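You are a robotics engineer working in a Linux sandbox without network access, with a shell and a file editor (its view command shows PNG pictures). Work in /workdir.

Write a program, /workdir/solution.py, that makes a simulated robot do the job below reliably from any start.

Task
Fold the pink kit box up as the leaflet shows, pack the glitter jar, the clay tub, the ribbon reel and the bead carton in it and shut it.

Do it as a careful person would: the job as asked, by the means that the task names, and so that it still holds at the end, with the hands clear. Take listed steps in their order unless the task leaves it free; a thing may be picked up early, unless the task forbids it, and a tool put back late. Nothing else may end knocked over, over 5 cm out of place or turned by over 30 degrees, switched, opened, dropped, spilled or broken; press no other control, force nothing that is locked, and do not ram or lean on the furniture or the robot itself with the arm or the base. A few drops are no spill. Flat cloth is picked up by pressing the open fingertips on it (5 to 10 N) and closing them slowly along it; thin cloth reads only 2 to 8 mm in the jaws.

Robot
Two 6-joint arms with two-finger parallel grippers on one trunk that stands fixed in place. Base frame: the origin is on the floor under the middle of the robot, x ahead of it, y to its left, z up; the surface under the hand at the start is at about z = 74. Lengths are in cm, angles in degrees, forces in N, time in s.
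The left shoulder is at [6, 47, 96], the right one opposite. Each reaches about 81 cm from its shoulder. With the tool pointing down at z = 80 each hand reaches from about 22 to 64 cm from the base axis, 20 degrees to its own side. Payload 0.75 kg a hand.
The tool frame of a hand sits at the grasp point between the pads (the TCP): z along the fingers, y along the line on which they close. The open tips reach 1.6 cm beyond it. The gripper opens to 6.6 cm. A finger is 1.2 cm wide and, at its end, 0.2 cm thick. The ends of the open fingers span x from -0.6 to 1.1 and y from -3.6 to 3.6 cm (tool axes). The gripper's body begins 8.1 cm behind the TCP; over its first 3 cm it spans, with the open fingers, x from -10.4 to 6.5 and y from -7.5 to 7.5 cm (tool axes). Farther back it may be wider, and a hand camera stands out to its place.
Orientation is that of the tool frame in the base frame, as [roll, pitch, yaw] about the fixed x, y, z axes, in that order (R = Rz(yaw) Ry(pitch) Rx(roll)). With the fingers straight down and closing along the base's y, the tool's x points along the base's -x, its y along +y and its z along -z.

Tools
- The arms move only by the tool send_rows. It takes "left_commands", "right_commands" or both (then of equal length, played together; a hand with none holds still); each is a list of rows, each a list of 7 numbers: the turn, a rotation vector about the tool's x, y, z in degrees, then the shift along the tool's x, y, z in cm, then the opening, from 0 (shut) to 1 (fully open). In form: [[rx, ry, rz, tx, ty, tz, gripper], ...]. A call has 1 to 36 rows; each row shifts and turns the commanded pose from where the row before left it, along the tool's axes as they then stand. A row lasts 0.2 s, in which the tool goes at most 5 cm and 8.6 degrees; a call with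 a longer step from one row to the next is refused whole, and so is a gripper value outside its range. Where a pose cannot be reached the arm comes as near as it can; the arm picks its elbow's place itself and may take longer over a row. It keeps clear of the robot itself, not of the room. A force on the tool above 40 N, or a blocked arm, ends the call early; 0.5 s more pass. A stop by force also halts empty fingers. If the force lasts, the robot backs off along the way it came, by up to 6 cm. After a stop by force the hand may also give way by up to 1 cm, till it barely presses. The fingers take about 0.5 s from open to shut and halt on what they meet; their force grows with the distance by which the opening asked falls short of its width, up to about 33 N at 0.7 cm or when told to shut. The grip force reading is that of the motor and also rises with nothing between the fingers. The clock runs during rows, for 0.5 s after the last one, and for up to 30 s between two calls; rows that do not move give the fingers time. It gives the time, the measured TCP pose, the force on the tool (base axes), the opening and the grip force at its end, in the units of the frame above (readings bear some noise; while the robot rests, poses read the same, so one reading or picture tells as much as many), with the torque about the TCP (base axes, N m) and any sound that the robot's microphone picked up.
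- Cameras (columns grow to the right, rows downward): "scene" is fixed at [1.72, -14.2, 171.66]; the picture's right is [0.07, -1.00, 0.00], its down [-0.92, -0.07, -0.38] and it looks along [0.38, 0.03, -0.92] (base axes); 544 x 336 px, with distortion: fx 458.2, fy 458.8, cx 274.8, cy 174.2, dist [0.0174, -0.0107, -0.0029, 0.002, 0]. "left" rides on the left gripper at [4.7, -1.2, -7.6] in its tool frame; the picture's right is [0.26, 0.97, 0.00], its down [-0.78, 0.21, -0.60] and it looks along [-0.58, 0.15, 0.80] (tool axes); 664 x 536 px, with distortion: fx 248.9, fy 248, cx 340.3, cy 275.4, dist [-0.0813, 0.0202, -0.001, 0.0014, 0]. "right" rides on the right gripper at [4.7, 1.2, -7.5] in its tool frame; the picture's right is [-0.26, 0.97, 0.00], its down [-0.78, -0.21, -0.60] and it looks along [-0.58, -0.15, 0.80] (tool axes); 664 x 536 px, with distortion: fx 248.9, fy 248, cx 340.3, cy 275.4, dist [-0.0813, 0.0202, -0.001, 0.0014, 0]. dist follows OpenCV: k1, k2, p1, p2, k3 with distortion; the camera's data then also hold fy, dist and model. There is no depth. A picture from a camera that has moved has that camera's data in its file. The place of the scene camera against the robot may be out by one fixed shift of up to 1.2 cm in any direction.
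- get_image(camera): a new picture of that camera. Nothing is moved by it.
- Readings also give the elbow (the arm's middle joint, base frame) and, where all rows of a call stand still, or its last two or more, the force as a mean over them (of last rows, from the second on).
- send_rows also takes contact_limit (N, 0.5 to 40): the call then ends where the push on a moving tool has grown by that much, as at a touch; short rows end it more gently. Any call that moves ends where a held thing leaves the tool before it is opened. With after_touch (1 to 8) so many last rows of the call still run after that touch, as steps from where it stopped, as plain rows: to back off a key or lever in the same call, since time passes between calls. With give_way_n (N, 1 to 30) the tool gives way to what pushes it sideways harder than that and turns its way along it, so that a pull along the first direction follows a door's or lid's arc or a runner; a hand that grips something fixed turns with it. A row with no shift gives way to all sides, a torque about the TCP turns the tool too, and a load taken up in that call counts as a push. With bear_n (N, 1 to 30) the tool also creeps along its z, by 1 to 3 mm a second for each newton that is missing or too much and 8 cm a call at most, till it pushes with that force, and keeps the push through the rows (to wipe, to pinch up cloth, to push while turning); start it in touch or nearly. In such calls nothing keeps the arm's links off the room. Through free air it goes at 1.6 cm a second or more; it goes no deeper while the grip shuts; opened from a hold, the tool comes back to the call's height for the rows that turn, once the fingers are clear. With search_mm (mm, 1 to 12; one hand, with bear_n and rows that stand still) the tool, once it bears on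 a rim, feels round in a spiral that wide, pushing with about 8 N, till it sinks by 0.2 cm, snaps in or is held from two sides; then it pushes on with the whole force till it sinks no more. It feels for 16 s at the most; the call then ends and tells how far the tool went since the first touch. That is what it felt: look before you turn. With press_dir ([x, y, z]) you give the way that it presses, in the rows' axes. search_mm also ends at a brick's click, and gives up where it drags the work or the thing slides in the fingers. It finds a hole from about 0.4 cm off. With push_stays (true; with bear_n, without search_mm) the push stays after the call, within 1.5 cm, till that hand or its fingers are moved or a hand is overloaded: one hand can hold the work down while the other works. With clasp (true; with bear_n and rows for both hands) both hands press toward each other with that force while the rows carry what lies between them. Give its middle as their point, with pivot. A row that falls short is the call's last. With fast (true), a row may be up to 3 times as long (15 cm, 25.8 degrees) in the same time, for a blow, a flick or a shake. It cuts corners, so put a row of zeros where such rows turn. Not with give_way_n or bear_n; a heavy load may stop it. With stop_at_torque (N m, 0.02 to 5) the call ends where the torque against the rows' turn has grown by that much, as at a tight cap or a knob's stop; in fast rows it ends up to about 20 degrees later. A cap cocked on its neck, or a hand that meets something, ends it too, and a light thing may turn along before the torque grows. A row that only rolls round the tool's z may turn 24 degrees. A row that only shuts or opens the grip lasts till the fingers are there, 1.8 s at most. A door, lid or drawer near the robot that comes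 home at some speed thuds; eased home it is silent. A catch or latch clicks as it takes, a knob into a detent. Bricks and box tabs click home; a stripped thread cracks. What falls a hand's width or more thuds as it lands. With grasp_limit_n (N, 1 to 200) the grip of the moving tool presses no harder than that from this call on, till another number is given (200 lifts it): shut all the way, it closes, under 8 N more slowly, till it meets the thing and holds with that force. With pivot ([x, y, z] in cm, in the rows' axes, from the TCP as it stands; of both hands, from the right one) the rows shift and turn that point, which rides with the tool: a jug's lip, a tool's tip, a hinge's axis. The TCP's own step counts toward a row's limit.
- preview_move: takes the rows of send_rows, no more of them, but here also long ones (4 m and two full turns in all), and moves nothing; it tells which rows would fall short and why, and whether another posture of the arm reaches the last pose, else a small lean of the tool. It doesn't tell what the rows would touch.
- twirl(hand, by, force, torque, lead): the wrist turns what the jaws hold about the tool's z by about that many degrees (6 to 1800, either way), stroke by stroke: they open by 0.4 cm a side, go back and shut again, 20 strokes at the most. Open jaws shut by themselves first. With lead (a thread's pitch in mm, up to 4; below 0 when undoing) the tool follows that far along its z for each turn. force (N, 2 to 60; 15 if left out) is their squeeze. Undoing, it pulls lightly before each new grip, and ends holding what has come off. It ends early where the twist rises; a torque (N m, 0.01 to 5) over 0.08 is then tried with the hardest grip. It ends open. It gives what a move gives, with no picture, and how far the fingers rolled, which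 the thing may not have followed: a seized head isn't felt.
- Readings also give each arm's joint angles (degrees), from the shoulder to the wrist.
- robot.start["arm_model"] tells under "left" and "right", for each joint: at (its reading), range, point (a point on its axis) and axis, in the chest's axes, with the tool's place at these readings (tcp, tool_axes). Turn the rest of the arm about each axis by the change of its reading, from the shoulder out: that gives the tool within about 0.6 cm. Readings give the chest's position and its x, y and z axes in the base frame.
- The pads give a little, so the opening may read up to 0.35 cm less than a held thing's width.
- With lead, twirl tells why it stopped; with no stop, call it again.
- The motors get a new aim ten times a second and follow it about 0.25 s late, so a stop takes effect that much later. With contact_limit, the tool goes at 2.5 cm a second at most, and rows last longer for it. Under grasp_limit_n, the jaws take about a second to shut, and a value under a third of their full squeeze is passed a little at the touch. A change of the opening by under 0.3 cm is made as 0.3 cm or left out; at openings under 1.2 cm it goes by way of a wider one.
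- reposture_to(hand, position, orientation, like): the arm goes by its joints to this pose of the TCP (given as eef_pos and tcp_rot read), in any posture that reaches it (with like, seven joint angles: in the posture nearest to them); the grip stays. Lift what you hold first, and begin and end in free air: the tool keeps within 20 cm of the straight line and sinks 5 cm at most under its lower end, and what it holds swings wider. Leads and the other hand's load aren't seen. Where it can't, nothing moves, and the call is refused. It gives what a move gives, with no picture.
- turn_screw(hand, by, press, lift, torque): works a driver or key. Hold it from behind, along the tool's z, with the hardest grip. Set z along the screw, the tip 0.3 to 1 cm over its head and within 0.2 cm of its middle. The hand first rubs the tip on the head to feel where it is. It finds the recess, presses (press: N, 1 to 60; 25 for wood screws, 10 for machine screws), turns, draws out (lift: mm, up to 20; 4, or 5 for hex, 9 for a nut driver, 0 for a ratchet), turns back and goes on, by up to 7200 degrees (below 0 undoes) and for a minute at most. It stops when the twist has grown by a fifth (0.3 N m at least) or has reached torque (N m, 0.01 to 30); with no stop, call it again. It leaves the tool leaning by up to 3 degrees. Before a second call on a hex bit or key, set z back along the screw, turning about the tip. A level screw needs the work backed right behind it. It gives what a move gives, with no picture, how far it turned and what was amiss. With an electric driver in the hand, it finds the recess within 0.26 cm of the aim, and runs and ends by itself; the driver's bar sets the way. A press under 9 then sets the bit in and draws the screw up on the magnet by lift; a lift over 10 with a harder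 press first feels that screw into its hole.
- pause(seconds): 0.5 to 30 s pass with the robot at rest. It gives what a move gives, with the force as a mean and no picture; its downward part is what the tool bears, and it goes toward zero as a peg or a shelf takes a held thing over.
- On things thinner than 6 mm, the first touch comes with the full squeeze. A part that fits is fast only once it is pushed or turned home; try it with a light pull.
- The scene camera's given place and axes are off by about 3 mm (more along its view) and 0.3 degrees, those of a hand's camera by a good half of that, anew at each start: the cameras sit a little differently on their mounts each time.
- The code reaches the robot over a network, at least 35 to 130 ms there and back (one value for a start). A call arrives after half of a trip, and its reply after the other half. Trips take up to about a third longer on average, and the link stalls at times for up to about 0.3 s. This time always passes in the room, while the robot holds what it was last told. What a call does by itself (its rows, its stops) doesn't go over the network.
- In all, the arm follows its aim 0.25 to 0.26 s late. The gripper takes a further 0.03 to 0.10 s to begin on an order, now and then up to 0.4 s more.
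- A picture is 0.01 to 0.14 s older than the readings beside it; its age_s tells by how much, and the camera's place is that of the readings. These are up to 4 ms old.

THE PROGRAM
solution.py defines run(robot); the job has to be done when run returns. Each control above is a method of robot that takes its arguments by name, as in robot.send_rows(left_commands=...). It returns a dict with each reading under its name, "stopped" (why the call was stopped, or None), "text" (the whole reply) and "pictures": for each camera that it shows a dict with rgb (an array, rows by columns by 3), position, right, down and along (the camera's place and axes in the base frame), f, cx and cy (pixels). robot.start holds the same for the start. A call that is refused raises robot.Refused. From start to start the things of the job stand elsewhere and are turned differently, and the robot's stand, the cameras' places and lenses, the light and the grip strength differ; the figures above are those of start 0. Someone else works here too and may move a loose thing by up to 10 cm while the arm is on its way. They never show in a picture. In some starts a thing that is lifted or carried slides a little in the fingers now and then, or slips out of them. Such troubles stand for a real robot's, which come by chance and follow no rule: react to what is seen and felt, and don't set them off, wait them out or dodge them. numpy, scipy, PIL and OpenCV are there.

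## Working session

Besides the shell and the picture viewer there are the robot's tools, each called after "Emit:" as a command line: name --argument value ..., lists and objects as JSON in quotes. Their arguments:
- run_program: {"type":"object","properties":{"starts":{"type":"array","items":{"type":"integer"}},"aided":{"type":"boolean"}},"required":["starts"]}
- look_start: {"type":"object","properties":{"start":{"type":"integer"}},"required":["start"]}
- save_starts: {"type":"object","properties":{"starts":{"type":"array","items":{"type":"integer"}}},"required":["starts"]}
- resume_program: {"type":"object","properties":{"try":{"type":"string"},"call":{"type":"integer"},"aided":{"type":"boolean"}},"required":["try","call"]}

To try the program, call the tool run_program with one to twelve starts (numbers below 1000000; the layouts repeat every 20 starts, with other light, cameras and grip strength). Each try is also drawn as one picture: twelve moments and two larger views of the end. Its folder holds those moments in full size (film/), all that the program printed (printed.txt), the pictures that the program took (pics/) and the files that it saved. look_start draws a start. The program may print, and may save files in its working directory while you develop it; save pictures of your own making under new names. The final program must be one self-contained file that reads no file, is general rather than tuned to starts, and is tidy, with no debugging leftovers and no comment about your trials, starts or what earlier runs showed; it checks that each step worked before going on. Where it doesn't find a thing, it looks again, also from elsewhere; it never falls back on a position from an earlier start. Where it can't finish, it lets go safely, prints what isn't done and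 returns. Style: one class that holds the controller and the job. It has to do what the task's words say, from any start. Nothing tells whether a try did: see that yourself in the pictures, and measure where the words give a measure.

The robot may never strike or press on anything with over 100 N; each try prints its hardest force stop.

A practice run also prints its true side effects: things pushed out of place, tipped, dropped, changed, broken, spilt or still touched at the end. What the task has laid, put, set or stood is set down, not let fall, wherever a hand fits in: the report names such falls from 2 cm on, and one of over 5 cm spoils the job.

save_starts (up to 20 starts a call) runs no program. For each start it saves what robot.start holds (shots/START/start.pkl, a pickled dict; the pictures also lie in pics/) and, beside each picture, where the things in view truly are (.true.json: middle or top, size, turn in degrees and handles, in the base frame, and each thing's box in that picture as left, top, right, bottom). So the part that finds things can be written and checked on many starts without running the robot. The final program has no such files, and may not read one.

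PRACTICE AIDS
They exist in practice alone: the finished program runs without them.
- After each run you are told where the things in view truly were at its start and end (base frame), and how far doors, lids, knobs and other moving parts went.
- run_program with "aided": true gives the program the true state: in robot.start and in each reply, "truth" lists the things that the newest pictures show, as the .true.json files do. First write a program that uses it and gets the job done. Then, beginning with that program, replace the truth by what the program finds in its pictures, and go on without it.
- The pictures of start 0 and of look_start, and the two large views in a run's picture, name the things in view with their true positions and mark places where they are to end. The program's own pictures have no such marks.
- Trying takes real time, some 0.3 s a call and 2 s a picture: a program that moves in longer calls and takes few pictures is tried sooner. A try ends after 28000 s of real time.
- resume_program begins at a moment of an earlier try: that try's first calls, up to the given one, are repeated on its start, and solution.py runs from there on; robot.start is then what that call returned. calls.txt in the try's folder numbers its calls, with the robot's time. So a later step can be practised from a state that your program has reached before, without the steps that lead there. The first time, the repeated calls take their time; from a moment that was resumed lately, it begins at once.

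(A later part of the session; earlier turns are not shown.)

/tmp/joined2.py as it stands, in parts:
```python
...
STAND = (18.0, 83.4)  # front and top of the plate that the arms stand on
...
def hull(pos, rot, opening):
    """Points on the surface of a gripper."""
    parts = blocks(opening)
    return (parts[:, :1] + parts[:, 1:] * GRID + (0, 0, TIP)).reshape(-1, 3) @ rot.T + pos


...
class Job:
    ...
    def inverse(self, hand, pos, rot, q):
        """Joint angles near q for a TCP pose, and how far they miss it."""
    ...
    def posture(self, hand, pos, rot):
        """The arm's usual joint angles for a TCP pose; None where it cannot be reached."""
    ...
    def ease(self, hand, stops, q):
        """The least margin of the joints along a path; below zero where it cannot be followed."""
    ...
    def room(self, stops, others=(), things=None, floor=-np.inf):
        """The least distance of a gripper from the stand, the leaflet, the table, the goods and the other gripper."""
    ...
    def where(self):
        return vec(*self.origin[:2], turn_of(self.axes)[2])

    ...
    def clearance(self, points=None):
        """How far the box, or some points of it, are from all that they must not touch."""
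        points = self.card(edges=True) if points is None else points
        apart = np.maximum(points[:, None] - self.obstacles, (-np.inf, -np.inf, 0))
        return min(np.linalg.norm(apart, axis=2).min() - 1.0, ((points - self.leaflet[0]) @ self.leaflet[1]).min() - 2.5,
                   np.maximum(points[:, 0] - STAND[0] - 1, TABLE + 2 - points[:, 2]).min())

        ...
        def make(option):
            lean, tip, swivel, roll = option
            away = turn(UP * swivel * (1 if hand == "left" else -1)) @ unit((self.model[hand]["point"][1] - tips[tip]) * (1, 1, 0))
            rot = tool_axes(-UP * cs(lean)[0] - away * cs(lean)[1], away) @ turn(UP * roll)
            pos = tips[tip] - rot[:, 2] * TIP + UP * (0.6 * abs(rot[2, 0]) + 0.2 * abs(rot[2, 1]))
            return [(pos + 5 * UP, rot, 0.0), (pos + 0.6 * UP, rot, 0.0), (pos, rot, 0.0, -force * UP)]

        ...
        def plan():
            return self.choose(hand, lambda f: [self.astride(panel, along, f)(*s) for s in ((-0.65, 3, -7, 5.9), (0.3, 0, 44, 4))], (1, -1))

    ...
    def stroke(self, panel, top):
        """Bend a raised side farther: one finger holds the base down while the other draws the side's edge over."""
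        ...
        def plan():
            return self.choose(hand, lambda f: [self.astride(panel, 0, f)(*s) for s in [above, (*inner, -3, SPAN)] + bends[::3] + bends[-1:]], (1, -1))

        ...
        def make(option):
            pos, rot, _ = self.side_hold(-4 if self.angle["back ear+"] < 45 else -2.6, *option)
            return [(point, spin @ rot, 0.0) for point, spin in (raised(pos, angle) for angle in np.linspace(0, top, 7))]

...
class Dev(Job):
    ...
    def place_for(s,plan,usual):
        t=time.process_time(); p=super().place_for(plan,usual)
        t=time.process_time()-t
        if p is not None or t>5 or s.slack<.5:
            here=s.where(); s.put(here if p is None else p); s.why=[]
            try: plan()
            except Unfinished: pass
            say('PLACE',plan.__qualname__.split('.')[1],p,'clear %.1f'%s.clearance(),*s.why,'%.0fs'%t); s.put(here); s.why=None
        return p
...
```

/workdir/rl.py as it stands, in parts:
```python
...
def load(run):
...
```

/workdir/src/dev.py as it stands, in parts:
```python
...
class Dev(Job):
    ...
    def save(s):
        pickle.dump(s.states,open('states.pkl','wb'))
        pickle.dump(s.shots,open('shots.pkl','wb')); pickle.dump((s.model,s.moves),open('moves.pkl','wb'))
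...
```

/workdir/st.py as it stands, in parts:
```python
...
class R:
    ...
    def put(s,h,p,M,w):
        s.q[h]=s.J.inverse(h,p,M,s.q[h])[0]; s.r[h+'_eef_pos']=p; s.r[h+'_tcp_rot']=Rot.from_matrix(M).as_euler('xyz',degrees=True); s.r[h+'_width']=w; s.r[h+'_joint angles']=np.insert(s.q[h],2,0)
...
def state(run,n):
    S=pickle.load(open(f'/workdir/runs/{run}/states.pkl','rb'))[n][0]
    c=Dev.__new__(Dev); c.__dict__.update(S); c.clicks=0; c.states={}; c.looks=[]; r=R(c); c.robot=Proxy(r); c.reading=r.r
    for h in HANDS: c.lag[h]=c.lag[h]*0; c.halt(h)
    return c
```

```bash
cd /workdir; cut -c1-900 runs/055_start12/log.txt
```

```text
FROM 054_start12 494 0.09
#495 exp r [ 40.6 -12.8  99.8] e [ 0.07 -0.06  0.09] [ 0.1 -0.3 -0.8] F [ 0  1 -3] w 6.6 0.0 | 
#496 exp l [28.9 26.3 97. ] e [-0.08 -0.15  0.  ] [-0.6 -0.   0.2] F [ 0 -1 -3] w 6.6 0.1 | 
before left cmd-read [ 0.23 -0.15  0.36] [ 0.33 -0.73 -0.17] dq [ 0.47 -0.06 -0.79 -0.86  0.07  0.74] read [28.81 26.39 96.83]
{'stopped': None, 'text': 'every row is in reach', 'every row is in reach': ''}
[29.04 26.24 97.19] [-154.43204517949744, 0.5322492177715026, 179.83211511493968]
left hand would fall short: row 1 (row 1: the arm is stretched; short by 56.8 cm and 0.0 degrees; no clear posture reaches the last pose from here)
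clock: 1029.8
left_eef_pos: [28.8, 26.42, 96.79]
left_tcp_rot: [-154.5, -0.1, -180.0]
left_contact_force: [-1.8, 0.6, -1.3]
left_ft_torque: [-0.07, -0.07, 0.07]
left_width: 6.6
left_finger_force: 0.0
left_joint angles: [27.7, -14.7, 0.0, 127.6, 26.8, 57.7, 15.0]
left_elbow: [4.39, 47.89, 126.5]
right_eef_pos: [40.5, -13.0, 99.89]
right_tcp_rot: [-178.8, -7.4, 176.4]
right_contact_force: [1.8, 1.0, 1.099999999999909
after left cmd-read [ 0.24 -0.18  0.4 ] [-0.07 -0.63 -0.17] dq [ 0.24 -0.06 -0.75 -0.34  0.12  0.28] read [28.8  26.42 96.79]
#497 exp l [28.9 26.3 96.6] e [-0.14 -0.13 -0.41] [0.4 0.6 0.2] F [-3  3 -2] w 6.6 0.1 | 
hold left cmd-read [ 0.31 -0.17  0.5 ] [-0.43 -0.78  0.07] dq [ 0.02 -0.24 -0.69  0.    0.01  0.09] read [28.74 26.41 96.42]
#498 exp l [28.8 26.5 94.6] e [-0.17  0.11 -0.42] [1.1 0.7 0.2] F [1 0 3] w 6.6 0.0 | 
#499 exp l [28.9 26.4 96.3] e [-0.15 -0.01 -0.73] [0.8 0.6 0.3] F [ 0  0 -3] w 6.6 0.0 | 
again left cmd-read [ 0.31 -0.29  1.09] [-1.07 -1.33 -0.27] dq [-0.02 -0.93 -1.06  0.32  0.45 -0.25] read [28.73 26.53 96.1 ]
before right cmd-read [-1.13 -0.06 -0.37] [-0.95  0.27  1.71] dq [ 1.11 -1.35  3.   -0.58 -0.75 -0.68] read [ 40.5  -12.98  99.98]
{'stopped': None, 'text': 'every row is in reach', 'every row is in reach': ''}
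[ 39.37 -13.04  99.61] [-177.93316536915952, -7.528448827596891, 178.08973154622063]
right hand would fall short: row 1 (row 1: the arm is stretched; short by 82.5 cm and 0.0 degrees; no clear posture reaches the last pose from here)
clock: 1033.7
left_eef_pos: [28.73, 26.51, 96.15]
left_tcp_rot: [-155.5, -0.8, -179.9]
left_contact_force: [1.3, -0.5, -3.3]
left_ft_torque: [-0.09, -0.06, 0.05]
left_width: 6.6
left_finger_force: 0.1
left_joint angles: [28.0, -13.8, 0.0, 127.9, 26.2, 57.4, 15.6]
left_elbow: [4.8, 47.61, 126.59]
right_eef_pos: [39.41, -13.11, 98.5]
right_tcp_rot: [-176.9, -8.7, 177.5]
right_contact_force: [2.8, 3. 1.1000000000001364
after right cmd-read [-0.04  0.07  1.11] [ 0.98 -1.21  0.44] dq [ 0.16 -1.26 -0.16 -0.17 -0.11 -0.29] read [ 39.41 -13.11  98.5 ]
#500 exp r [ 39.5 -12.7  97.7] e [-1.09 -0.02 -1.98] [-1.6  2.   1.6] F [-1 -1  0] w 6.6 0.0 | 
hold right cmd-read [0.04 0.07 0.44] [ 0.84 -0.11 -0.07] dq [-0.18 -0.41 -0.2   0.51 -0.04 -0.14] read [ 39.34 -12.97  97.76]
#501 exp r [ 39.5 -12.9  95.8] e [-1.07 -0.18 -1.83] [-1.5  1.7  1. ] F [5 4 0] w 6.6 0.0 | 
#502 exp r [ 39.5 -12.9  97.7] e [-1.06 -0.18 -1.92] [-1.8  1.9  0.6] F [ 0 -1 -2] w 6.6 0.0 | 
again right cmd-read [0.1  0.01 1.8 ] [ 1.57 -1.66 -0.3 ] dq [-0.08 -1.84 -0.56  0.03  0.1   0.24] read [ 39.37 -13.13  97.82]
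DONE
```

```bash
cd /workdir; python3 - <<'EOF'
import pickle,numpy as np
np.set_printoptions(precision=2,suppress=True,linewidth=200)
for run,h in (('054_start12','right'),('054_start8','left'),('054_start14','right')):
    S=pickle.load(open(f'runs/{run}/states.pkl','rb')); print(run,h)
    for k in sorted(S)[::2]: print(k,S[k][0]['lag'][h].mean(0),(S[k][0]['lag'][h][1]-S[k][0]['lag'][h][0])/2)
EOF
./lg "054_start8 054_start14" '!!' | cut -c1-60,100-170
```

```text
054_start12 right
40 [ 0.08  0.01 -0.33 -0.43  0.07  0.35] [-0.03  0.39  0.3  -0.18  0.25 -0.16]
68 [ 0.13 -0.18 -0.16 -0.11 -0.09  0.49] [ 0.02  0.47  0.59 -0.15  0.41  0.05]
93 [ 0.   -0.1  -0.21  0.08  0.1   0.26] [ 0.15  0.62  0.39 -0.08  0.27  0.25]
113 [ 0.18 -0.06 -0.42 -0.42 -0.08  0.33] [ 0.17  0.51  0.32 -0.02  0.16  0.27]
133 [ 0.1  -0.15 -0.32 -0.33  0.22  0.22] [0.2  0.62 0.36 0.   0.19 0.34]
163 [ 0.14 -0.69 -0.16 -0.43 -0.15 -0.14] [ 0.22  0.74  0.17 -0.02  0.19  0.32]
183 [ 0.36 -1.15  0.93 -0.47 -0.56 -0.02] [ 0.15  0.59  0.42 -0.04  0.42  0.37]
203 [ 0.24 -0.99  1.03 -0.45 -0.59 -0.18] [ 0.04  0.64  0.42 -0.05  0.3   0.31]
241 [ 1.1  -1.43  2.4  -0.36 -1.89  0.75] [0.18 0.88 0.33 0.18 0.47 0.45]
270 [ 1.22 -1.01  1.52 -0.71 -1.67  0.6 ] [0.14 0.5  0.03 0.06 0.55 0.4 ]
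303 [ 0.93 -1.71  2.27 -0.33 -1.98 -0.39] [0.24 0.83 0.21 0.19 0.3  0.25]
341 [ 1.11 -1.94  2.36 -0.59 -1.64 -0.25] [0.3  0.76 0.19 0.25 0.25 0.41]
388 [ 1.47 -1.75  2.69 -0.93 -1.46  0.44] [0.42 1.04 0.29 0.38 0.35 0.35]
422 [ 1.26 -1.03  3.1  -0.66 -1.55  0.08] [0.35 1.04 0.43 0.53 0.38 0.47]
458 [ 0.9  -0.93  3.18 -0.47 -1.63 -0.  ] [0.23 1.07 0.45 0.59 0.4  0.5 ]
494 [ 0.85 -1.07  3.54 -0.11 -1.46 -0.36] [0.21 1.03 0.33 0.71 0.35 0.62]
542 [ 0.97 -1.43  3.73  0.14 -1.63 -0.18] [0.25 0.91 0.46 0.8  0.42 0.8 ]
590 [ 0.97 -1.43  3.73  0.14 -1.63 -0.18] [0.25 0.91 0.46 0.8  0.42 0.8 ]
627 [ 0.97 -1.43  3.73  0.14 -1.63 -0.18] [0.25 0.91 0.46 0.8  0.42 0.8 ]
682 [ 1.3  -0.93  3.46  0.82 -1.15 -0.53] [0.36 0.74 0.37 1.02 0.26 0.67]
724 [ 1.51 -0.79  2.98  1.04 -0.78 -1.03] [0.43 0.79 0.52 1.1  0.13 0.51]
760 [ 1.87 -0.73  2.73  1.36 -0.84 -1.39] [0.55 0.81 0.61 1.21 0.15 0.39]
054_start8 left
39 [ 0.01 -0.03  0.03  0.19 -0.11 -0.14] [0.12 0.57 0.35 0.18 0.28 0.21]
64 [ 0.01 -0.03  0.03  0.19 -0.11 -0.14] [0.12 0.57 0.35 0.18 0.28 0.21]
84 [ 0.01 -0.03  0.03  0.19 -0.11 -0.14] [0.12 0.57 0.35 0.18 0.28 0.21]
104 [ 0.01 -0.03  0.03  0.19 -0.11 -0.14] [0.12 0.57 0.35 0.18 0.28 0.21]
124 [ 0.01 -0.03  0.03  0.19 -0.11 -0.14] [0.12 0.57 0.35 0.18 0.28 0.21]
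154 [ 0.08  0.02 -0.29  0.14 -0.13 -0.02] [0.08 0.38 0.24 0.16 0.36 0.17]
174 [ 0.08  0.02 -0.29  0.14 -0.13 -0.02] [0.08 0.38 0.24 0.16 0.36 0.17]
210 [ 0.08  0.23 -0.48  0.27  0.06 -0.28] [0.22 0.44 0.18 0.2  0.29 0.26]
239 [ 0.07  0.39 -0.5   0.35  0.26 -0.53] [0.25 0.45 0.17 0.23 0.23 0.34]
281 [ 0.15 -0.25 -0.35  0.25  0.2   0.01] [0.14 0.42 0.22 0.29 0.14 0.4 ]
310 [ 0.08  0.09 -0.38  0.57 -0.03 -0.14] [0.15 0.47 0.38 0.24 0.05 0.45]
335 [ 0.03  0.21 -0.43  0.2  -0.03 -0.23] [0.15 0.35 0.36 0.1  0.2  0.29]
372 [ 0.07  0.39 -0.75  0.    0.22 -0.16] [0.09 0.32 0.32 0.03 0.12 0.05]
416 [ 0.13  0.34 -0.8   0.07 -0.04 -0.01] [0.09 0.11 0.3  0.06 0.26 0.  ]
449 [ 0.49  0.34 -0.85 -0.19  0.1   0.38] [ 0.08  0.33  0.29 -0.03  0.1  -0.13]
493 [ 0.23  0.07 -0.67 -0.06  0.22  0.28] [ 0.01  0.4   0.35 -0.05  0.12 -0.12]
540 [ 0.19  0.34 -0.85 -0.1   0.28  0.12] [ 0.07  0.44  0.46 -0.03  0.18  0.01]
581 [-0.13 -0.22 -0.18  0.03  0.17 -0.84] [0.23 0.45 0.61 0.19 0.35 0.11]
627 [ 0.46 -0.7  -0.07 -0.5  -0.71 -0.54] [0.43 0.17 0.57 0.26 0.5  0.33]
664 [ 0.42 -0.15 -0.24 -0.22 -0.35 -0.4 ] [0.19 0.24 0.41 0.19 0.21 0.2 ]
699 [ 0.23  0.48 -0.09  0.14  0.01 -0.9 ] [0.28 0.25 0.4  0.07 0.1  0.36]
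054_start14 right
41 [ 0.63 -0.57  0.16  0.07 -0.56  0.51] [0.33 0.26 0.26 0.3  0.19 0.48]
66 [ 0.22 -0.82 -0.08 -0.21 -0.19  0.36] [0.19 0.53 0.27 0.2  0.27 0.25]
86 [ 0.48 -0.99  0.28 -0.13 -0.66  0.46] [0.1  0.71 0.38 0.23 0.32 0.19]
106 [ 0.43 -0.98  0.45 -0.22 -0.71  0.4 ] [0.1  0.86 0.44 0.2  0.26 0.11]
135 [ 0.37 -1.33  0.64 -0.09 -1.07  0.43] [0.13 0.67 0.55 0.13 0.33 0.19]
155 [ 0.46 -0.48  0.2  -0.06 -0.91  0.48] [0.1  0.96 0.08 0.09 0.18 0.2 ]
175 [ 0.42 -0.5  -0.22 -0.06 -0.43  0.29] [0.05 0.91 0.16 0.08 0.1  0.34]
195 [ 0.3  -0.41 -0.15 -0.06 -0.67  0.18] [0.04 0.94 0.27 0.12 0.2  0.3 ]
234 [ 0.14 -0.11 -0.41 -0.09 -0.62  0.24] [0.1  0.73 0.3  0.15 0.15 0.19]
263 [ 0.39 -0.66  0.12  0.05 -0.71  0.29] [-0.01  0.58  0.48  0.19  0.01  0.23]
304 [ 0.24 -0.32  0.22  0.56 -0.63 -0.35] [0.06 0.77 0.4  0.39 0.22 0.51]
355 [ 0.34 -0.26  0.09  0.62 -0.98  0.07] [0.09 0.79 0.25 0.58 0.3  0.41]
387 [ 0.25 -0.26  0.29  0.04 -0.82 -0.63] [0.26 0.78 0.31 0.38 0.26 0.65]
419 [ 0.07 -0.58  0.41  0.39 -0.97 -0.42] [0.11 0.82 0.15 0.42 0.01 0.52]
454 [ 0.57 -0.12  0.37  0.32 -0.77  0.11] [0.04 0.75 0.4  0.41 0.02 0.34]
488 [ 0.49 -0.42 -0.46  0.33 -0.45 -0.22] [-0.15  0.64  0.52  0.49  0.19  0.48]
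525 [ 0.34 -0.92 -0.2   0.26 -0.26  0.  ] [0.09 0.4  0.61 0.44 0.25 0.51]
567 [ 0.2  -1.05  0.23  0.14 -0.82 -0.33] [0.31 0.3  0.61 0.61 0.06 0.69]
600 [ 0.21 -1.19  0.19  0.35 -0.61 -0.36] [0.41 0.25 0.69 0.69 0.13 0.79]
== 054_start8
!! a move ended early: stopped in row 2 (right hand): the foN (the readings are from after the stop); the commanded pose is now the
!! a move ended early: stopped in row 4 (left hand): the fors asked; the commanded pose now lies on the row's line, as far along as
!! a move ended early: stopped in row 10 (right hand): the f N (the readings are from after the stop); the commanded pose is now th
!! a move ended early: stopped in row 5 (right hand): the foN (the readings are from after the stop); the commanded pose is now the
!! a move ended early: stopped in row 3 (right hand): the foN (the readings are from after the stop); the commanded pose is now the
!! a move ended early: stopped in row 10 (right hand): the f N (the readings are from after the stop); the commanded pose is now th
== 054_start14
!! a move ended early: stopped in row 10 (left hand): the foas asked; the commanded pose now lies on the row's line, as far along a
!! a move ended early: stopped in row 4 (left hand): the fors asked; the commanded pose now lies on the row's line, as far along as
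!! a move ended early: stopped in row 2 (left hand): the fors asked; the commanded pose now lies on the row's line, as far along as
```

```bash
cd /workdir; ./seg 054_start12 632 660; echo; ./lg 054_start14 'LOOK' | tail -3;  ./lg 054_start14 'act|work_through' | tail -19 | sed -E 's/ +/ /g; s/\[ /[/g'
```

```text
#632 approach l [32.7 1.7 80.3] e [-0.03 0.23 -0.14] [0.8 -0.9 -1.1] F [-2 4 22] w 0.0 18.8 | FW=90
#636 act r [36.1 -15.1 88.4] e [-0.63 -1.46 -0.78] [-1.7 0.1 0.3] F [1 0 -2] w 0.0 18.3 | BW=73 LID=29
#637 act r [36.6 -15. 79.9] e [-0.13 -1.84 -0.8 ] [-1.8 -0.8 0.5] F [1 -1 4] w 5.98 0.9 | BW=91 B+=90 B-=90 LID=50
#638 act l [32.4 2.4 80.6] e [-0.21 0. -0.64] [0.4 0.2 -0.5] F [3 -4 -4] w 0.0 19.0 | FW=89
#639 act l [32. 6.2 83.7] e [-0.16 -0.2 -0.48] [0.2 0.5 0.2] F [2 -4 -4] w 0.0 18.7 | 
#640 travel l [31.3 -2.5 91. ] e [-0.02 0.16 -0.29] [0.3 0.2 0.4] F [-4 7 -1] w 5.41 0.2 | BW=90
#641 act l [31.3 -2.6 91.3] e [0.01 0.06 -0.03] [0.2 0.1 0.1] F [-4 6 -1] w 5.41 0.0 | 
#642 act l [31.4 -2.4 86.6] e [0.12 -0. 0.14] [-0.2 0. 0.2] F [-4 7 1] w 4.79 0.3 | LID=58
#643 act l [31.3 -2.5 84.9] e [0.06 0.13 -0.75] [1.2 0. -0.1] F [5 -8 0] w 3.88 0.9 | LID=67 FL=64 box=(33.7,-7.3,8.0)
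#644 act l [31.2 -2.7 84.2] e [-0.06 0.08 -0.59] [1. -0. -0.3] F [4 -6 0] w 3.6 0.2 | LID=71 box=(33.8,-8.2,9.0)
#645 act l [31.2 -2.7 83.4] e [-0.07 0.14 -0.66] [0.9 0.2 -0.5] F [2 -5 -1] w 3.13 0.6 | BW=89 LID=75 FL=68 box=(33.9,-8.8,9.0)
#646 act l [31.3 -2.5 82.8] e [-0.03 0.14 -0.72] [0.9 0.3 -0. ] F [2 -4 -1] w 2.75 0.5 | BW=86 B+=89 B-=89 LID=79 FL=74
#647 act l [31.3 -2.4 82.7] e [0.08 -0.11 0.23] [-0.1 -0.2 -0.1] F [1 1 4] w 2.72 0.1 | LID=80
#648 act l [31.4 -2.5 82.7] e [0.21 -0.44 1.04] [-0.9 -1.1 -0.4] F [-3 6 15] w 2.65 0.2 | FW=90 FL=76 box=(34.1,-9.1,10.0)
#649 act l [31.5 -2.4 82.7] e [0.31 -0.72 1.92] [-2. -1. -0.2] F [-5 10 20] w 2.79 0.2 | FW=91 FL=77
#650 act l [30.9 -0.3 81.9] e [-0.09 -0.21 0.16] [-0.6 0.1 0.3] F [-4 4 1] w 5.0 0.6 | FW=89 BW=90 B+=90 B-=90 FL=59 box=(34.0,-9.0,9.0)
#651 act l [31. -0.5 80.5] e [0.02 -0.24 0.19] [-0.3 -0. 0.2] F [-3 6 13] w 5.51 0.1 | FW=90 BW=88 B+=89 B-=89 LID=92 FL=-24
#652 pause FW=89 BW=87 LID=93 FL=-34 box=(34.0,-8.9,9.0)
#653 act l [30.3 2.8 85.6] e [-0.23 0.02 -0.71] [0.7 0.5 -0.1] F [4 -8 -2] w 5.54 0.1 | BW=85 LID=78 FL=-1 box=(33.6,-8.1,9.0)
#654 act r [36.5 -15.3 82.3] e [-0.3 -1.2 -0.38] [-1.4 -0.6 0.7] F [4 2 -4] w 5.98 0.1 | LID=77 FL=0
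#655 act r [36.4 -15.5 87.8] e [-0.48 -1.39 -0.86] [-1.5 -0.4 0.2] F [0 0 -4] w 5.98 0.0 | 
#656 travel l [29. 26.3 94.9] e [0.04 -0.06 -0.06] [-0.5 0.3 -0.5] F [3 -3 0] w 6.46 0.1 | BW=60 B+=88 B-=87 LID=58
#658 travel r [36.2 -6.8 96. ] e [-0.34 0.25 -0.03] [0.8 1. 0. ] F [-5 -6 -1] w 6.56 0.0 | BW=52 LID=57 FL=5 box=(33.9,-6.7,13.0)
#660 LOOK 307 0.73 [34.1 -6.7 13. ] err [0.2 -0. -0. ] WT=88/81 IW=92/98 BW=33/52? LID=81/57 FL=99/5 t=1300 cpu 7

#587 LOOK  442 0.70 [35.5 -7.7  0.6] err [-0.1 -0.   0.6] WT=88/81 IW=92/98? t=1156 cpu 0
#600 LOOK  454 0.75 [33.2 -7.7 -3.5] err [-0.1  0.2  0.5] WT=88/81 IW=92/98? t=1174 cpu 0
#630 LOOK  281 0.59 [33.  -7.5 -3.1] err [ 0.  -0.1 -0.1] WT=88/82 IW=92/98 BW=85/87 LID=91/95 FL=61/84 t=1233 cpu 21
#380 act r [32.7 -41.2 93.1] e [-0.18 -0.36 0.06] [-0.3 0.5 0.1] F [0 2 -4] w 3.98 0.1 | LID=5 box=(35.1,-15.2,-4.0)
#607 act r [34.8 -16.3 89.3] e [0.11 -0.05 0.03] [0.3 1.2 -0.5] F [0 -1 -3] w 0.0 24.9 | LID=11 reel=(30.0,-11.2,75.4,0)
#608 act r [34.6 -15.2 80.4] e [-0.16 -0.58 -0.26] [-1.1 -0. 1.1] F [-2 0 4] w 6.2 0.2 | BW=91 B+=90 LID=55 B-=90 reel=(30.0,-11.2,75.3,0)
#609 act l [33.6 1.6 80.6] e [-0.17 0.18 -0.65] [0.5 0.7 -0.4] F [4 -5 -3] w 0.0 21.6 | BW=90
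#610 act l [33.8 5.4 83.8] e [-0.16 -0.01 -0.45] [0.2 0.7 0.1] F [4 -4 -3] w 0.0 20.8 | jar=(36.5,-10.9,75.9,0)
#612 act l [31.7 -3.3 91.3] e [0.25 0.03 -0.02] [0.3 -0.5 0.6] F [-2 6 -1] w 5.4 0.0 | 
#613 act l [31.7 -3.1 86.6] e [0.22 -0.02 0.15] [-0.2 -0.2 0.3] F [-5 9 0] w 4.8 0.3 | LID=58 jar=(36.5,-10.9,76.0,0)
#614 act l [31.8 -3.1 85. ] e [0.33 0.17 -0.62] [0.8 -0.5 0.5] F [4 -8 0] w 3.82 0.6 | LID=67 FL=65 box=(33.4,-8.4,-3.0) reel=(30.2,-11.7,75.3,0) jar=(36.6,-11.4,76
#615 act l [31.8 -3.1 84.1] e [0.39 0.32 -0.63] [1.2 -0.1 0.5] F [4 -7 -1] w 3.52 0.8 | BW=89 LID=72 FL=71 box=(33.5,-8.9,-3.0) reel=(30.3,-12.2,75.3,0) jar=(36.7,-1
#616 act l [31.9 -3.1 83.4] e [0.43 0.41 -0.65] [0.9 -0. 0.6] F [4 -5 -1] w 2.98 0.5 | BW=85 B+=89 LID=77 FL=84 B-=89 box=(33.6,-8.9,-2.0) reel=(30.4,-12.2,75.3,0) 
#617 act l [31.9 -2.9 82.9] e [0.42 0.47 -0.64] [0.9 0. 0.4] F [1 -1 -2] w 2.72 0.8 | BW=86 LID=79 FL=93 reel=(30.4,-12.3,75.3,0)
#618 act l [31.9 -2.6 82. ] e [0.41 0.35 -0.49] [1. 0.1 0.3] F [3 -2 0] w 2.72 0.6 | LID=82 FL=94 box=(33.6,-9.0,-2.0) jar=(36.8,-11.9,76.0,0) tub=(37.2,-7.2,75.9,0)
#619 act l [31.9 -2.5 81.7] e [0.37 0.28 0.02] [0.5 -0. 0.2] F [1 3 4] w 2.72 1.5 | LID=83 jar=(36.8,-11.9,75.9,0) carton=(30.2,-6.2,75.4,0)
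#620 act l [31.9 -2.2 80.9] e [0.37 0.11 0.12] [0.4 -0.1 0.3] F [0 2 2] w 2.72 0.4 | LID=86 FL=91 jar=(36.8,-11.9,76.0,0)
#621 act l [31.7 -0.8 81.9] e [0.13 0.04 0.11] [-0. -0.1 0.2] F [-2 6 1] w 4.98 0.0 | WT=82 box=(33.0,-7.5,-3.0) reel=(29.8,-10.9,75.3,0) jar=(36.3,-10.5,76.0,0) cart
#622 act l [31.8 -0.5 79.8] e [0.23 0.42 -0.53] [0.6 0.2 0.7] F [-3 6 5] w 5.6 0.3 | BW=89 B+=92 LID=94 FL=86 B-=92
#624 act l [32.1 2.1 85.8] e [0.27 0. -0.56] [0.7 -0. 0.6] F [4 -7 -2] w 5.6 0.2 | BW=87 FL=84 box=(33.0,-7.4,-3.0) reel=(29.7,-10.8,75.3,0) jar=(36.2,-10.4,76.0
#625 act r [34.9 -16.4 82.1] e [0.16 -0.7 -0.59] [-1. 1.5 -0.7] F [3 2 -4] w 6.18 0.0 | 
#626 act r [34.7 -15.6 88.5] e [-0.03 0.04 -0.21] [-0.5 0.8 0.2] F [0 0 -2] w 6.18 0.2 | 
```

```bash
cd /workdir; ./lg 054_start11 'LOOK|PLACE|TROUBLE|UNFIN|CAL' | cut -c1-200 | sed -n '3,22p'; cat > t24.py <<'EOF'
from st import *
c=state('054_start11',133)
print(c.where(),c.angle,c.nearest,c.leaflet,c.board)
EOF
python3 t24.py
```

```text
CAL 14 [0.2 0.5 0.3 0.5 0.3 0.2 0.3 0.4 0.5 0.4 0.4 0.3 0.7 0.3]
#39 LOOK  626 0.94 [ 34.6 -15.4  -4.7] err [-0.5 -0.  -0.7] t=88 cpu 0
CAL {'left': array([ 0.88,  0.47, -0.16, -2.47,  1.01,  2.46]), 'right': array([-0.09, -0.48,  0.6 ,  0.26,  0.91,  2.8 ])} leaflet [ 51.13 -15.42  74.  ] board [33.41 16
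#54 LOOK  582 0.93 [ 34.2 -15.6  -5.2] err [-0.6 -0.  -0.2] S+=17/18 W+=-1/0 t=115 cpu 1
#64 LOOK  557 0.93 [ 33.7 -15.5  -6.6] err [-0.6 -0.  -0.6] S+=34/36 W+=-0/0 t=140 cpu 1
#74 LOOK  536 0.92 [ 33.2 -15.4  -7. ] err [-0.6 -0.   0. ] S+=60/60 W+=-0/0 t=164 cpu 1
#84 LOOK  526 0.89 [ 32.8 -15.3  -7.1] err [-0.6 -0.  -0.1] S+=80/79 F+=-9/-1 W+=-0/0 t=190 cpu 1
#94 LOOK  509 0.86 [ 32.3 -15.3  -7.2] err [-0.6 -0.1 -0.2] S+=83/83 F+=-9/1 B+=-9/1 W+=-0/0 t=216 cpu 1
#104 LOOK  517 0.93 [ 31.7 -15.2  -7.5] err [-0.5 -0.1 -0.5] S+=86/85 W+=-0/0 t=243 cpu 1
PLACE hoist [ 36.5 -14.  -12. ] clear 0.3 r:(-15,1) ease 2.6 l:(20,0,-30,270) stand 1.2 0s
#114 LOOK  603 0.91 [ 36.4 -14.  -11.7] err [-0.5 -0.1 -0.7] t=259 cpu 0
#133 LOOK  564 0.90 [ 36.  -14.  -10.6] err [-0.5 -0.  -0.6] S-=21/22 W-=0/0? t=298 cpu 1
PLACE stroke None clear 1.1 r:none 16s
TROUBLE Unfinished('the right hand finds no way to its work')
#143 LOOK  552 0.89 [ 36.  -14.1 -10.6] err [-0.5 -0.1 -0.6] S-=21/22 W-=1/0? t=326 cpu 1
PLACE stroke None clear 1.1 r:none 18s
TROUBLE Unfinished('the right hand finds no way to its work')
#153 LOOK  567 0.91 [ 36.  -14.1 -10.6] err [-0.5 -0.1 -0.6] S-=21/22 W-=0/0? t=355 cpu 1
PLACE stroke None clear 1.1 r:none 18s
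TROUBLE Unfinished('the right hand finds no way to its work')
[ 35.97 -14.05 -10.64] {'side+': np.float64(84.85006965479685), 'side-': np.float64(21.208077901373397), 'front ear+': np.float64(-8.052441325688545), 'front ear-': np.float64(-4.8311343215204885e-05), 'back ear+': np.float64(-6.836831453014767), 'back ear-': np.float64(0.00025793290148742404), 'front': np.float64(-0.0005922700935047338), 'top': np.float64(-0.00027465492981746276), 'inner': np.float64(-0.00021707584629847187), 'back': np.float64(0.0001533923990258181), 'lid': np.float64(5.6642717775570314e-05), 'flap': np.float64(-0.0002623988205130537), 'wing+': np.float64(-0.2813012866130585), 'wing-': np.float64(0.4800594983817725)} 29.0 (array([ 51.13, -15.42,  74.  ]), array([-0.91,  0.03,  0.41])) [[23.16 24.99]
 [23.64  6.81]
 [43.65  7.34]
 [43.18 25.52]]
```

```bash
cd /workdir; cat > t24.py <<'EOF'
from st import *
c=state('054_start11',133)
class Stop(Exception): pass
def arr(s,plan,usual):
    for p in [(36,-14,-10.6),(37,-14,0),(37,-14,-20),(34,-14,-10)]:
        s.put(p); print(p,'clear %.1f'%s.clearance())
        def ch(h,make,options,others=(),things=None):
            for o in options:
                st=make(o); q=s.posture(h,*st[0][:2]); H=[hull(*x[:3]) for x in st]; P=np.vstack(H)
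                print('  ',o,q,None if q is None else s.ease(h,st,q),'stand',np.maximum(P[:,0]-STAND[0],P[:,2]-STAND[1]).min()-1.2,'leaf',((P-s.leaflet[0])@s.leaflet[1]).min(),'room',s.room(st))
                if q is not None:
                    for x in st: q,m=s.inverse(h,x[0],x[1],q); print('       ',q,round(m,2),x[2])
        s.choose=ch; plan()
    raise Stop
Dev.arrange=arr
try: c.stroke('side-',148.)
except Stop: pass
print(c.model['right']['range'].T)
EOF
python3 t24.py | head -40
```

```text
(36, -14, -10.6) clear 1.1
   1 [ 61.66  23.77 108.15  -3.91  47.28 -15.16] 15.623832227950931 stand -1.178521840304424 leaf 12.63438768697368 room -1.178521840304424
        [ 61.66  23.77 108.15  -3.91  47.28 -15.16] 0.0 6.6
        [ 61.66  31.03 108.94  -4.54  39.25 -14.29] 0.0 6.6
        [ 61.07  31.15 108.61  -4.29  39.47 -15.09] 0.0 5.354811069091772
        [ 54.69  32.93 104.    11.98  47.86 -33.19] 0.0 5.274891505143539
        [ 48.88  36.98  97.87  22.51  59.07 -44.62] 0.0 5.075030839461836
        [ 43.89  43.03  90.33  29.69  71.59 -51.44] 0.0 4.633138227692993
        [ 43.89  43.03  90.33  29.69  71.59 -51.44] 0.0 4.633138227692993
   -1 [ 61.68  23.75 108.19  -3.88  47.18 164.85] 11.089282066099258 stand -1.178521840304424 leaf 12.63438768697368 room -1.178521840304424
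        [ 61.68  23.75 108.19  -3.88  47.18 164.85] 0.0 6.6
        [ 61.69  31.01 108.98  -4.51  39.14 165.71] 0.0 6.6
        [ 61.1   31.13 108.64  -4.26  39.36 164.91] 0.0 5.354811069091772
        [ 54.71  32.91 104.04  12.05  47.77 146.78] 0.0 5.274891505143539
        [ 48.89  36.94  97.92  22.58  58.99 135.35] 0.0 5.075030839461836
        [ 43.9   42.99  90.38  29.77  71.52 128.54] 0.0 4.633138227692993
        [ 43.9   42.99  90.38  29.77  71.52 128.54] 0.0 4.633138227692993
(37, -14, 0) clear -1.0
   1 [ 59.14  21.81 111.62  -3.66  45.13 -28.36] 14.405076128419644 stand -0.35167151645200145 leaf 12.05805822775623 room -0.35167151645200145
        [ 59.14  21.81 111.62  -3.66  45.13 -28.36] 0.0 6.6
        [ 59.14  29.35 112.42  -4.33  36.81 -27.48] 0.0 6.6
        [ 58.59  29.57 111.87  -4.07  37.18 -28.25] 0.0 5.354811069091772
        [ 52.8   32.48 104.91  10.28  49.05 -44.44] 0.0 5.274891505143539
        [ 47.77  37.66  96.46  18.51  62.69 -53.28] 0.0 5.075030839461836
        [ 43.59  44.78  86.6   24.1   77.   -57.96] 0.0 4.633138227692993
        [ 43.59  44.78  86.6   24.1   77.   -57.96] 0.0 4.633138227692993
   -1 [ 59.15  21.79 111.67  -3.61  45.03 151.62] 14.353199956239393 stand -0.35167151645200145 leaf 12.05805822775623 room -0.35167151645200145
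        [ 59.15  21.79 111.67  -3.61  45.03 151.62] 0.0 6.6
        [ 59.15  29.33 112.47  -4.27  36.71 152.49] 0.0 6.6
        [ 58.61  29.55 111.92  -4.01  37.08 151.72] 0.0 5.354811069091772
        [ 52.81  32.46 104.96  10.36  48.96 135.51] 0.0 5.274891505143539
        [ 47.78  37.63  96.51  18.59  62.61 126.69] 0.0 5.075030839461836
        [ 43.6   44.74  86.66  24.18  76.93 122.02] 0.0 4.633138227692993
        [ 43.6   44.74  86.66  24.18  76.93 122.02] 0.0 4.633138227692993
(37, -14, -20) clear -1.3
   1 [ 61.03  27.01 102.3   -3.86  50.33  -6.57] 17.352359465486053 stand -0.38565825191441827 leaf 11.374224975552819 room -0.38565825191441827
        [ 61.03  27.01 102.3   -3.86  50.33  -6.57] 0.0 6.6
        [ 61.03  33.87 103.09  -4.38  42.7   -5.81] 0.0 6.6
        [ 60.45  33.92 102.91  -4.15  42.82  -6.56] 0.0 5.354811069091772
        [ 54.05  34.88 100.02  12.56  48.54 -24.63] 0.0 5.274891505143539
```

```bash
cd /workdir; ./lg 054_start13 'gone|carry' | sed -E 's/ +/ /g; s/\[ /[/g' | cut -c1-120 | head -12; grep -n -B3 gone runs/054_start13/log.txt | cut -c1-140 | head -12;  grep -n -B1 gone runs/054_start10/log.txt | cut -c1-140; ls runs/054_start13/pics | tail -70 | tr '\n' ' '
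```

```text
== 054_start13
#549 carry l [29.5 18.2 82.3] e [0.02 0.26 0.02] [0.3 0.1 -0. ] F [-3 2 1] w 6.6 0.1 | 
#550 carry l [29.6 18. 77.3] e [0.12 0.12 0.05] [0.4 -0.5 0.1] F [1 0 2] w 6.6 0.0 | 
#553 carry l [29.4 18. 81.8] e [-0.05 0.11 -0.2 ] [0.3 0.2 0.5] F [-1 -1 -4] w 4.44 6.8 | reel=(29.4,17.6,80.5,0)
#554 carry l [31.9 -10.6 81.3] e [-0.21 0.04 -0.7 ] [0.8 0.3 -0.2] F [-5 9 1] w 4.44 6.7 | reel=(32.0,-11.0,79.9,0)
#555 carry l [32. -10.6 76.7] e [-0.12 0.1 -0.77] [0.6 0.9 -0.3] F [-4 7 3] w 4.44 6.6 | reel=(32.1,-10.9,75.4,1)
TROUBLE Unfinished('the glitter jar is gone')
TROUBLE Unfinished('the glitter jar is gone')
TROUBLE Unfinished('the glitter jar is gone')
TROUBLE Unfinished('the glitter jar is gone')
#621 carry l [39.6 19.3 82.4] e [0.08 -0.03 0.09] [-0.1 0. 0.3] F [1 0 2] w 6.6 0.1 | 
#622 carry l [39.4 19.5 77.2] e [-0.13 0.17 -0.18] [0.3 0.2 -0.1] F [-2 2 1] w 6.6 0.1 | 
527-#564 travel r [ 28.7 -40.  103.1] e [-0.26  0.09  0.12] [-0.1  0.5  0.1] F [3 0 1] w 6.6 0.1 | 
528-#565 travel l [37.8 16.2 94.4] e [-0.07  0.01 -0.34] [ 0.3  0.4 -0.1] F [-4  4 -1] w 6.6 0.1 | 
529-#567 travel l [39.8 19.2 82.5] e [0.31 0.01 0.16] [-0.1 -0.6  0.6] F [1 0 1] w 6.6 0.1 | 
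530:TROUBLE Unfinished('the glitter jar is gone')
--
537-#577 travel r [ 28.9 -40.1 103.2] e [-0.09 -0.06  0.21] [0.1 0.5 0.3] F [4 0 2] w 6.6 0.1 | 
538-#578 travel l [37.9 16.3 94.7] e [-0.    0.08 -0.05] [ 0.2  0.  -0. ] F [-4  4 -1] w 6.6 0.0 | 
539-#580 travel l [39.7 19.2 82.5] e [0.21 0.05 0.18] [-0.1 -0.5  0.3] F [ 1 -1  2] w 6.6 0.1 | 
540:TROUBLE Unfinished('the glitter jar is gone')
--
547-#590 travel r [ 28.6 -40.1 102.8] e [-0.42 -0.03 -0.23] [0.1 1.  0.2] F [4 0 0] w 6.6 0.1 | 
548-#591 travel l [38.  16.3 94.6] e [ 0.15  0.07 -0.14] [0.1 0.5 0.1] F [-5  4  0] w 6.6 0.0 | 
494-#526 travel l [37.   9.7 82.6] e [-0.26  0.17  0.29] [ 0.2 -0.2 -0.3] F [-2  2  2] w 6.6 0.0 | reel=(40.2,9.3,75.9,0)
495:TROUBLE Unfinished('the ribbon reel is gone')
629_left.json 629_left.png 630_right.json 630_right.png 631_right.json 631_right.png 634_left.json 634_left.png 637_left.json 637_left.png 643_left.json 643_left.png 644_right.json 644_right.png 645_right.json 645_right.png 648_left.json 648_left.png 650_left.json 650_left.png 656_left.json 656_left.png 657_right.json 657_right.png 658_right.json 658_right.png 661_left.json 661_left.png 663_left.json 663_left.png 669_left.json 669_left.png 670_right.json 670_right.png 671_right.json 671_right.png 674_left.json 674_left.png 677_left.json 677_left.png 692_left.json 692_left.png 693_right.json 693_right.png 694_right.json 694_right.png 697_left.json 697_left.png 699_left.json 699_left.png 712_left.json 712_left.png 713_right.json 713_right.png 714_right.json 714_right.png 717_left.json 717_left.png 720_left.json 720_left.png 735_left.json 735_left.png 736_right.json 736_right.png 737_right.json 737_right.png 770_left.json 770_left.png 771_right.json 771_right.png 
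```

```bash
cd /workdir; ls runs/054_start13/pics | grep -E '^5[6-9].*png' | tr '\n' ' '; ls runs/054_start10/pics | grep -E '^5[23].*png' | tr '\n' ' '; python3 -c "
from PIL import Image
import glob
a=[Image.open(f) for f in (glob.glob('runs/054_start13/pics/56[78]_left.png')+glob.glob('runs/054_start10/pics/52[67]_left.png'))]
W=Image.new('RGB',(664*len(a),536))
for i,x in enumerate(a): W.paste(x,(664*i,0))
W.save('v/a.png')"
```

```text
561_left.png 562_right.png 574_left.png 575_right.png 595_left.png 596_right.png 597_right.png 523_left.png 524_right.png Traceback (most recent call last):
    fh = fp.fileno()
         ^^^^^^^^^
AttributeError: '_idat' object has no attribute 'fileno'

During handling of the above exception, another exception occurred:

Traceback (most recent call last):
  File "<string>", line 7, in <module>
    W.save('v/a.png')
    ~~~~~~^^^^^^^^^^^
ValueError: cannot write empty image
```

View /workdir/v/a.png

```bash
cd /workdir; ls runs/054_start13/pics | grep png | sort -n | tr '\n' ' ' | cut -c1-1500; echo; sed -n '563,570p;590,596p' runs/054_start13/calls.txt | tr '\n' ';'; grep -E '^#(59|60|61)[0-9] |gone' runs/054_start13/log.txt | cut -c1-60 | tr '\n' ';'
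```

```text
000_left.png 000_right.png 000_scene.png 004_right.png 006_right.png 009_right.png 012_right.png 014_right.png 017_right.png 019_right.png 025_left.png 028_left.png 030_left.png 033_left.png 035_left.png 038_left.png 040_left.png 043_right.png 046_left.png 050_left.png 051_right.png 070_left.png 071_right.png 082_left.png 083_right.png 094_left.png 095_right.png 106_left.png 107_right.png 118_left.png 119_right.png 130_left.png 131_right.png 151_left.png 152_right.png 163_left.png 164_right.png 174_left.png 175_right.png 185_left.png 186_right.png 197_left.png 198_right.png 208_left.png 209_right.png 226_left.png 227_right.png 238_left.png 239_right.png 259_left.png 260_right.png 280_left.png 281_right.png 301_left.png 302_right.png 304_left.png 305_right.png 316_left.png 317_right.png 340_left.png 341_right.png 352_left.png 353_right.png 374_left.png 375_right.png 391_left.png 392_right.png 402_left.png 403_right.png 439_left.png 440_right.png 442_left.png 443_right.png 471_left.png 472_right.png 494_left.png 495_right.png 507_left.png 508_right.png 528_left.png 529_right.png 541_left.png 542_right.png 561_left.png 562_right.png 574_left.png 575_right.png 595_left.png 596_right.png 597_right.png 601_left.png 603_left.png 616_left.png 617_right.png 618_right.png 621_left.png 623_left.png 629_left.png 630_right.png 631_right.png 634_left.png 637_left.png 643_left.png 644_right.png 645_right.png 648_left.png 650_left.png 656_left.png 657_right.png 658_right.png 661_left.png 663

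563 1171.2 s get_image;564 1173.9 s send_rows;565 1176.2 s send_rows;566 1176.3 s get_image;567 1180.5 s send_rows;568 1180.5 s get_image;569 1181.4 s send_rows;570 1182.8 s send_rows;590 1215.5 s send_rows;591 1217.9 s send_rows;592 1218.0 s get_image;593 1222.2 s send_rows;594 1222.3 s get_image;595 1223.1 s send_rows;596 1224.4 s send_rows;TROUBLE Unfinished('the glitter jar is gone');TROUBLE Unfinished('the glitter jar is gone');#590 travel r [ 28.6 -40.1 102.8] e [-0.42 -0.03 -0.23] [0.1;#591 travel l [38.  16.3 94.6] e [ 0.15  0.07 -0.14] [0.1 0.;#593 travel l [39.6 19.2 82.6] e [0.06 0.03 0.25] [0.1 0.  0;TROUBLE Unfinished('the glitter jar is gone');#595 let_go l [39.5 19.3 82.5] e [-0.05  0.03 -0.06] [-0.1 -;#596 let_go l [39.4 21.8 87.5] e [-0.08  0.02 -0.43] [0.3 0.;#597 let_go l [39.3 21.8 90.5] e [-0.17  0.11 -0.39] [0.2 0.;#598 travel l [28.8 25.9 94.8] e [-0.17 -0.01 -0.16] [ 0.  -;#599 travel r [ 38.5 -13.3  97.9] e [0.06 0.4  0.22] [ 1.  -;#601 LOOK  454 0.74 [35.5 -7.   0.8] err [ 0.  -0.  -1.2] WT;#603 travel r [ 28.9 -40.1 102.9] e [-0.14 -0.1  -0.07] [-0.;#604 travel l [37.9 16.3 94.4] e [-0.03 -0.01 -0.32] [0.2 0.;#606 travel l [39.8 19.1 82.8] e [ 0.26 -0.07  0.48] [-0.4  ;TROUBLE Unfinished('the glitter jar is gone');#608 let_go l [39.8 19.2 82.7] e [ 0.01  0.09 -0.07] [ 0.4 -;#609 let_go l [39.7 21.7 87.9] e [-0.08  0.06 -0.22] [0.4 0.;#610 let_go l [39.5 21.8 90.6] e [-0.24  0.11 -0.48] [0.5 0.;#611 travel l [28.8 26.  94.8] e [-0.16 -0.02 -0.2 ] [ 0.  -;#612 travel r [ 38.6 -13.4  97.7] e [0.25 0.2  0.01] [ 0.3 -;#614 LOOK  427 0.69 [35.5 -7.   0.9] err [ 0.  -0.  -1.1] WT;#616 travel r [ 28.6 -39.7 102.9] e [-0.36  0.32 -0.07] [0. ;#617 travel l [37.8 16.3 94.5] e [-0.11  0.08 -0.23] [0.4 0.;#619 travel l [39.7 19.  82.7] e [ 0.15 -0.15  0.4 ]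 [-0.2 -;
```

```bash
cd /workdir; ls runs/054_start10/pics | grep png | sort -n | awk -F_ '$1>520 && $1<600' | tr '\n' ' '; python3 -c "
from PIL import Image
import glob
a=[Image.open('runs/054_start13/pics/%d_left.png'%n) for n in (637,650)]
W=Image.new('RGB',(664*len(a),536))
for i,x in enumerate(a): W.paste(x,(664*i,0))
W.save('v/a.png')"
```

```text
523_left.png 524_right.png 543_left.png 544_right.png 564_left.png 565_right.png 566_right.png 569_left.png 579_left.png 580_right.png 583_left.png 590_left.png 591_right.png 592_right.png 595_left.png 597_left.png 
```

View /workdir/v/a.png

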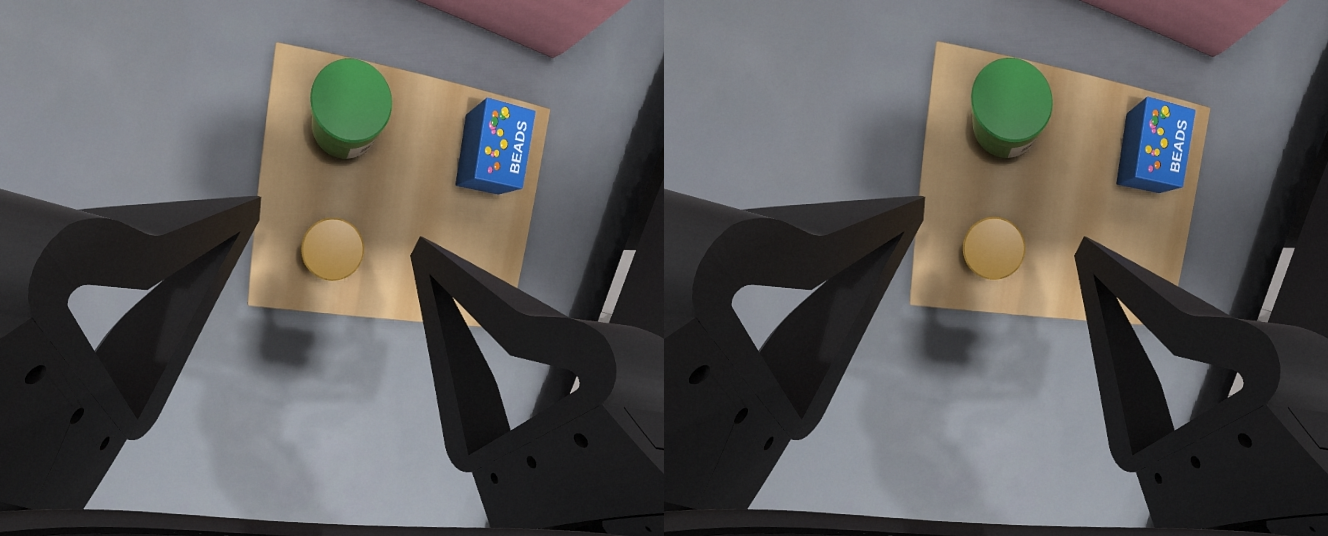

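```bash
cd /workdir; cat > t25.py <<'EOF'
from st import *
from PIL import Image
import json
c=state('054_start13',563 if 0 else max(k for k in pickle.load(open('/workdir/runs/054_start13/states.pkl','rb')) if k<570))
rgb=np.array(Image.open('/workdir/runs/054_start13/pics/637_left.png'))[...,:3]
x=cv2.GaussianBlur(rgb.astype(np.float32),(0,0),0.7)+1; x/=c.white['left']
h,s,v=cv2.cvtColor(x,cv2.COLOR_RGB2HSV).transpose(2,0,1)
np.set_printoptions(linewidth=250)
print(np.round(h[249,290:376:3]).astype(int)); print(np.round(s[249,290:376:3]*100).astype(int)); print(np.round(v[249,290:376:3]).astype(int))
print(np.round(h[208:292:3,332]).astype(int)); print(np.round(s[208:292:3,332]*100).astype(int)); print(np.round(v[208:292:3,332]).astype(int))
EOF
python3 t25.py; ./seg 054_start10 520 527 | cut -c1-100;  python3 -c "
from PIL import Image
a=[Image.open('runs/054_start10/pics/%d_left.png'%n) for n in (569,583)]
W=Image.new('RGB',(664*len(a),536))
for i,x in enumerate(a): W.paste(x,(664*i,0))
W.resize((1000,404)).save('v/a.png')"; ls runs/054_start10/pics | grep png | sort -n | awk -F_ '$1>563 && $1<580' | tr '\n' ' '
```

```text
[36 35 35 36 40 39 38 39 39 38 38 38 38 38 37 38 37 38 37 37 37 38 37 38 38 35 35 36 37]
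[38 39 40 50 59 54 54 52 52 51 50 49 48 47 46 46 45 45 45 45 45 45 46 46 53 41 37 37 36]
[136 127 106  77 140 168 168 169 169 170 172 172 171 172 175 175 174 175 174 175 175 174 173 174 159 145 143 144 151]
[37 34 36 38 37 36 37 37 37 37 38 37 37 37 38 38 38 38 39 39 39 39 39 39 39 36 36 36]
[35 34 34 45 39 36 37 38 39 40 41 43 44 45 47 48 50 52 52 54 56 57 58 60 53 35 35 35]
[131 130 124 129 185 187 186 185 182 181 179 178 176 175 174 172 171 168 168 166 165 165 164 165 158 189 190 193]
#521 travel l [29.2 20.5 95. ] e [0.15 0.03 0.01] [-0. -0.7 0.6] F [4 -3 0] w 6.6 0.1 | LID=-1
#524 LOOK 513 0.85 [34.8 -12.8 6.4] err [0. -0.1 0.4] WT=88/80 IW=92/98? t=1135 cpu 0
#526 travel l [37. 9.7 82.6] e [-0.26 0.17 0.29] [0.2 -0.2 -0.3] F [-2 2 2] w 6.6 0.0 |
TROUBLE Unfinished('the ribbon reel is gone')
564_left.png 565_right.png 566_right.png 569_left.png 579_left.png 
```

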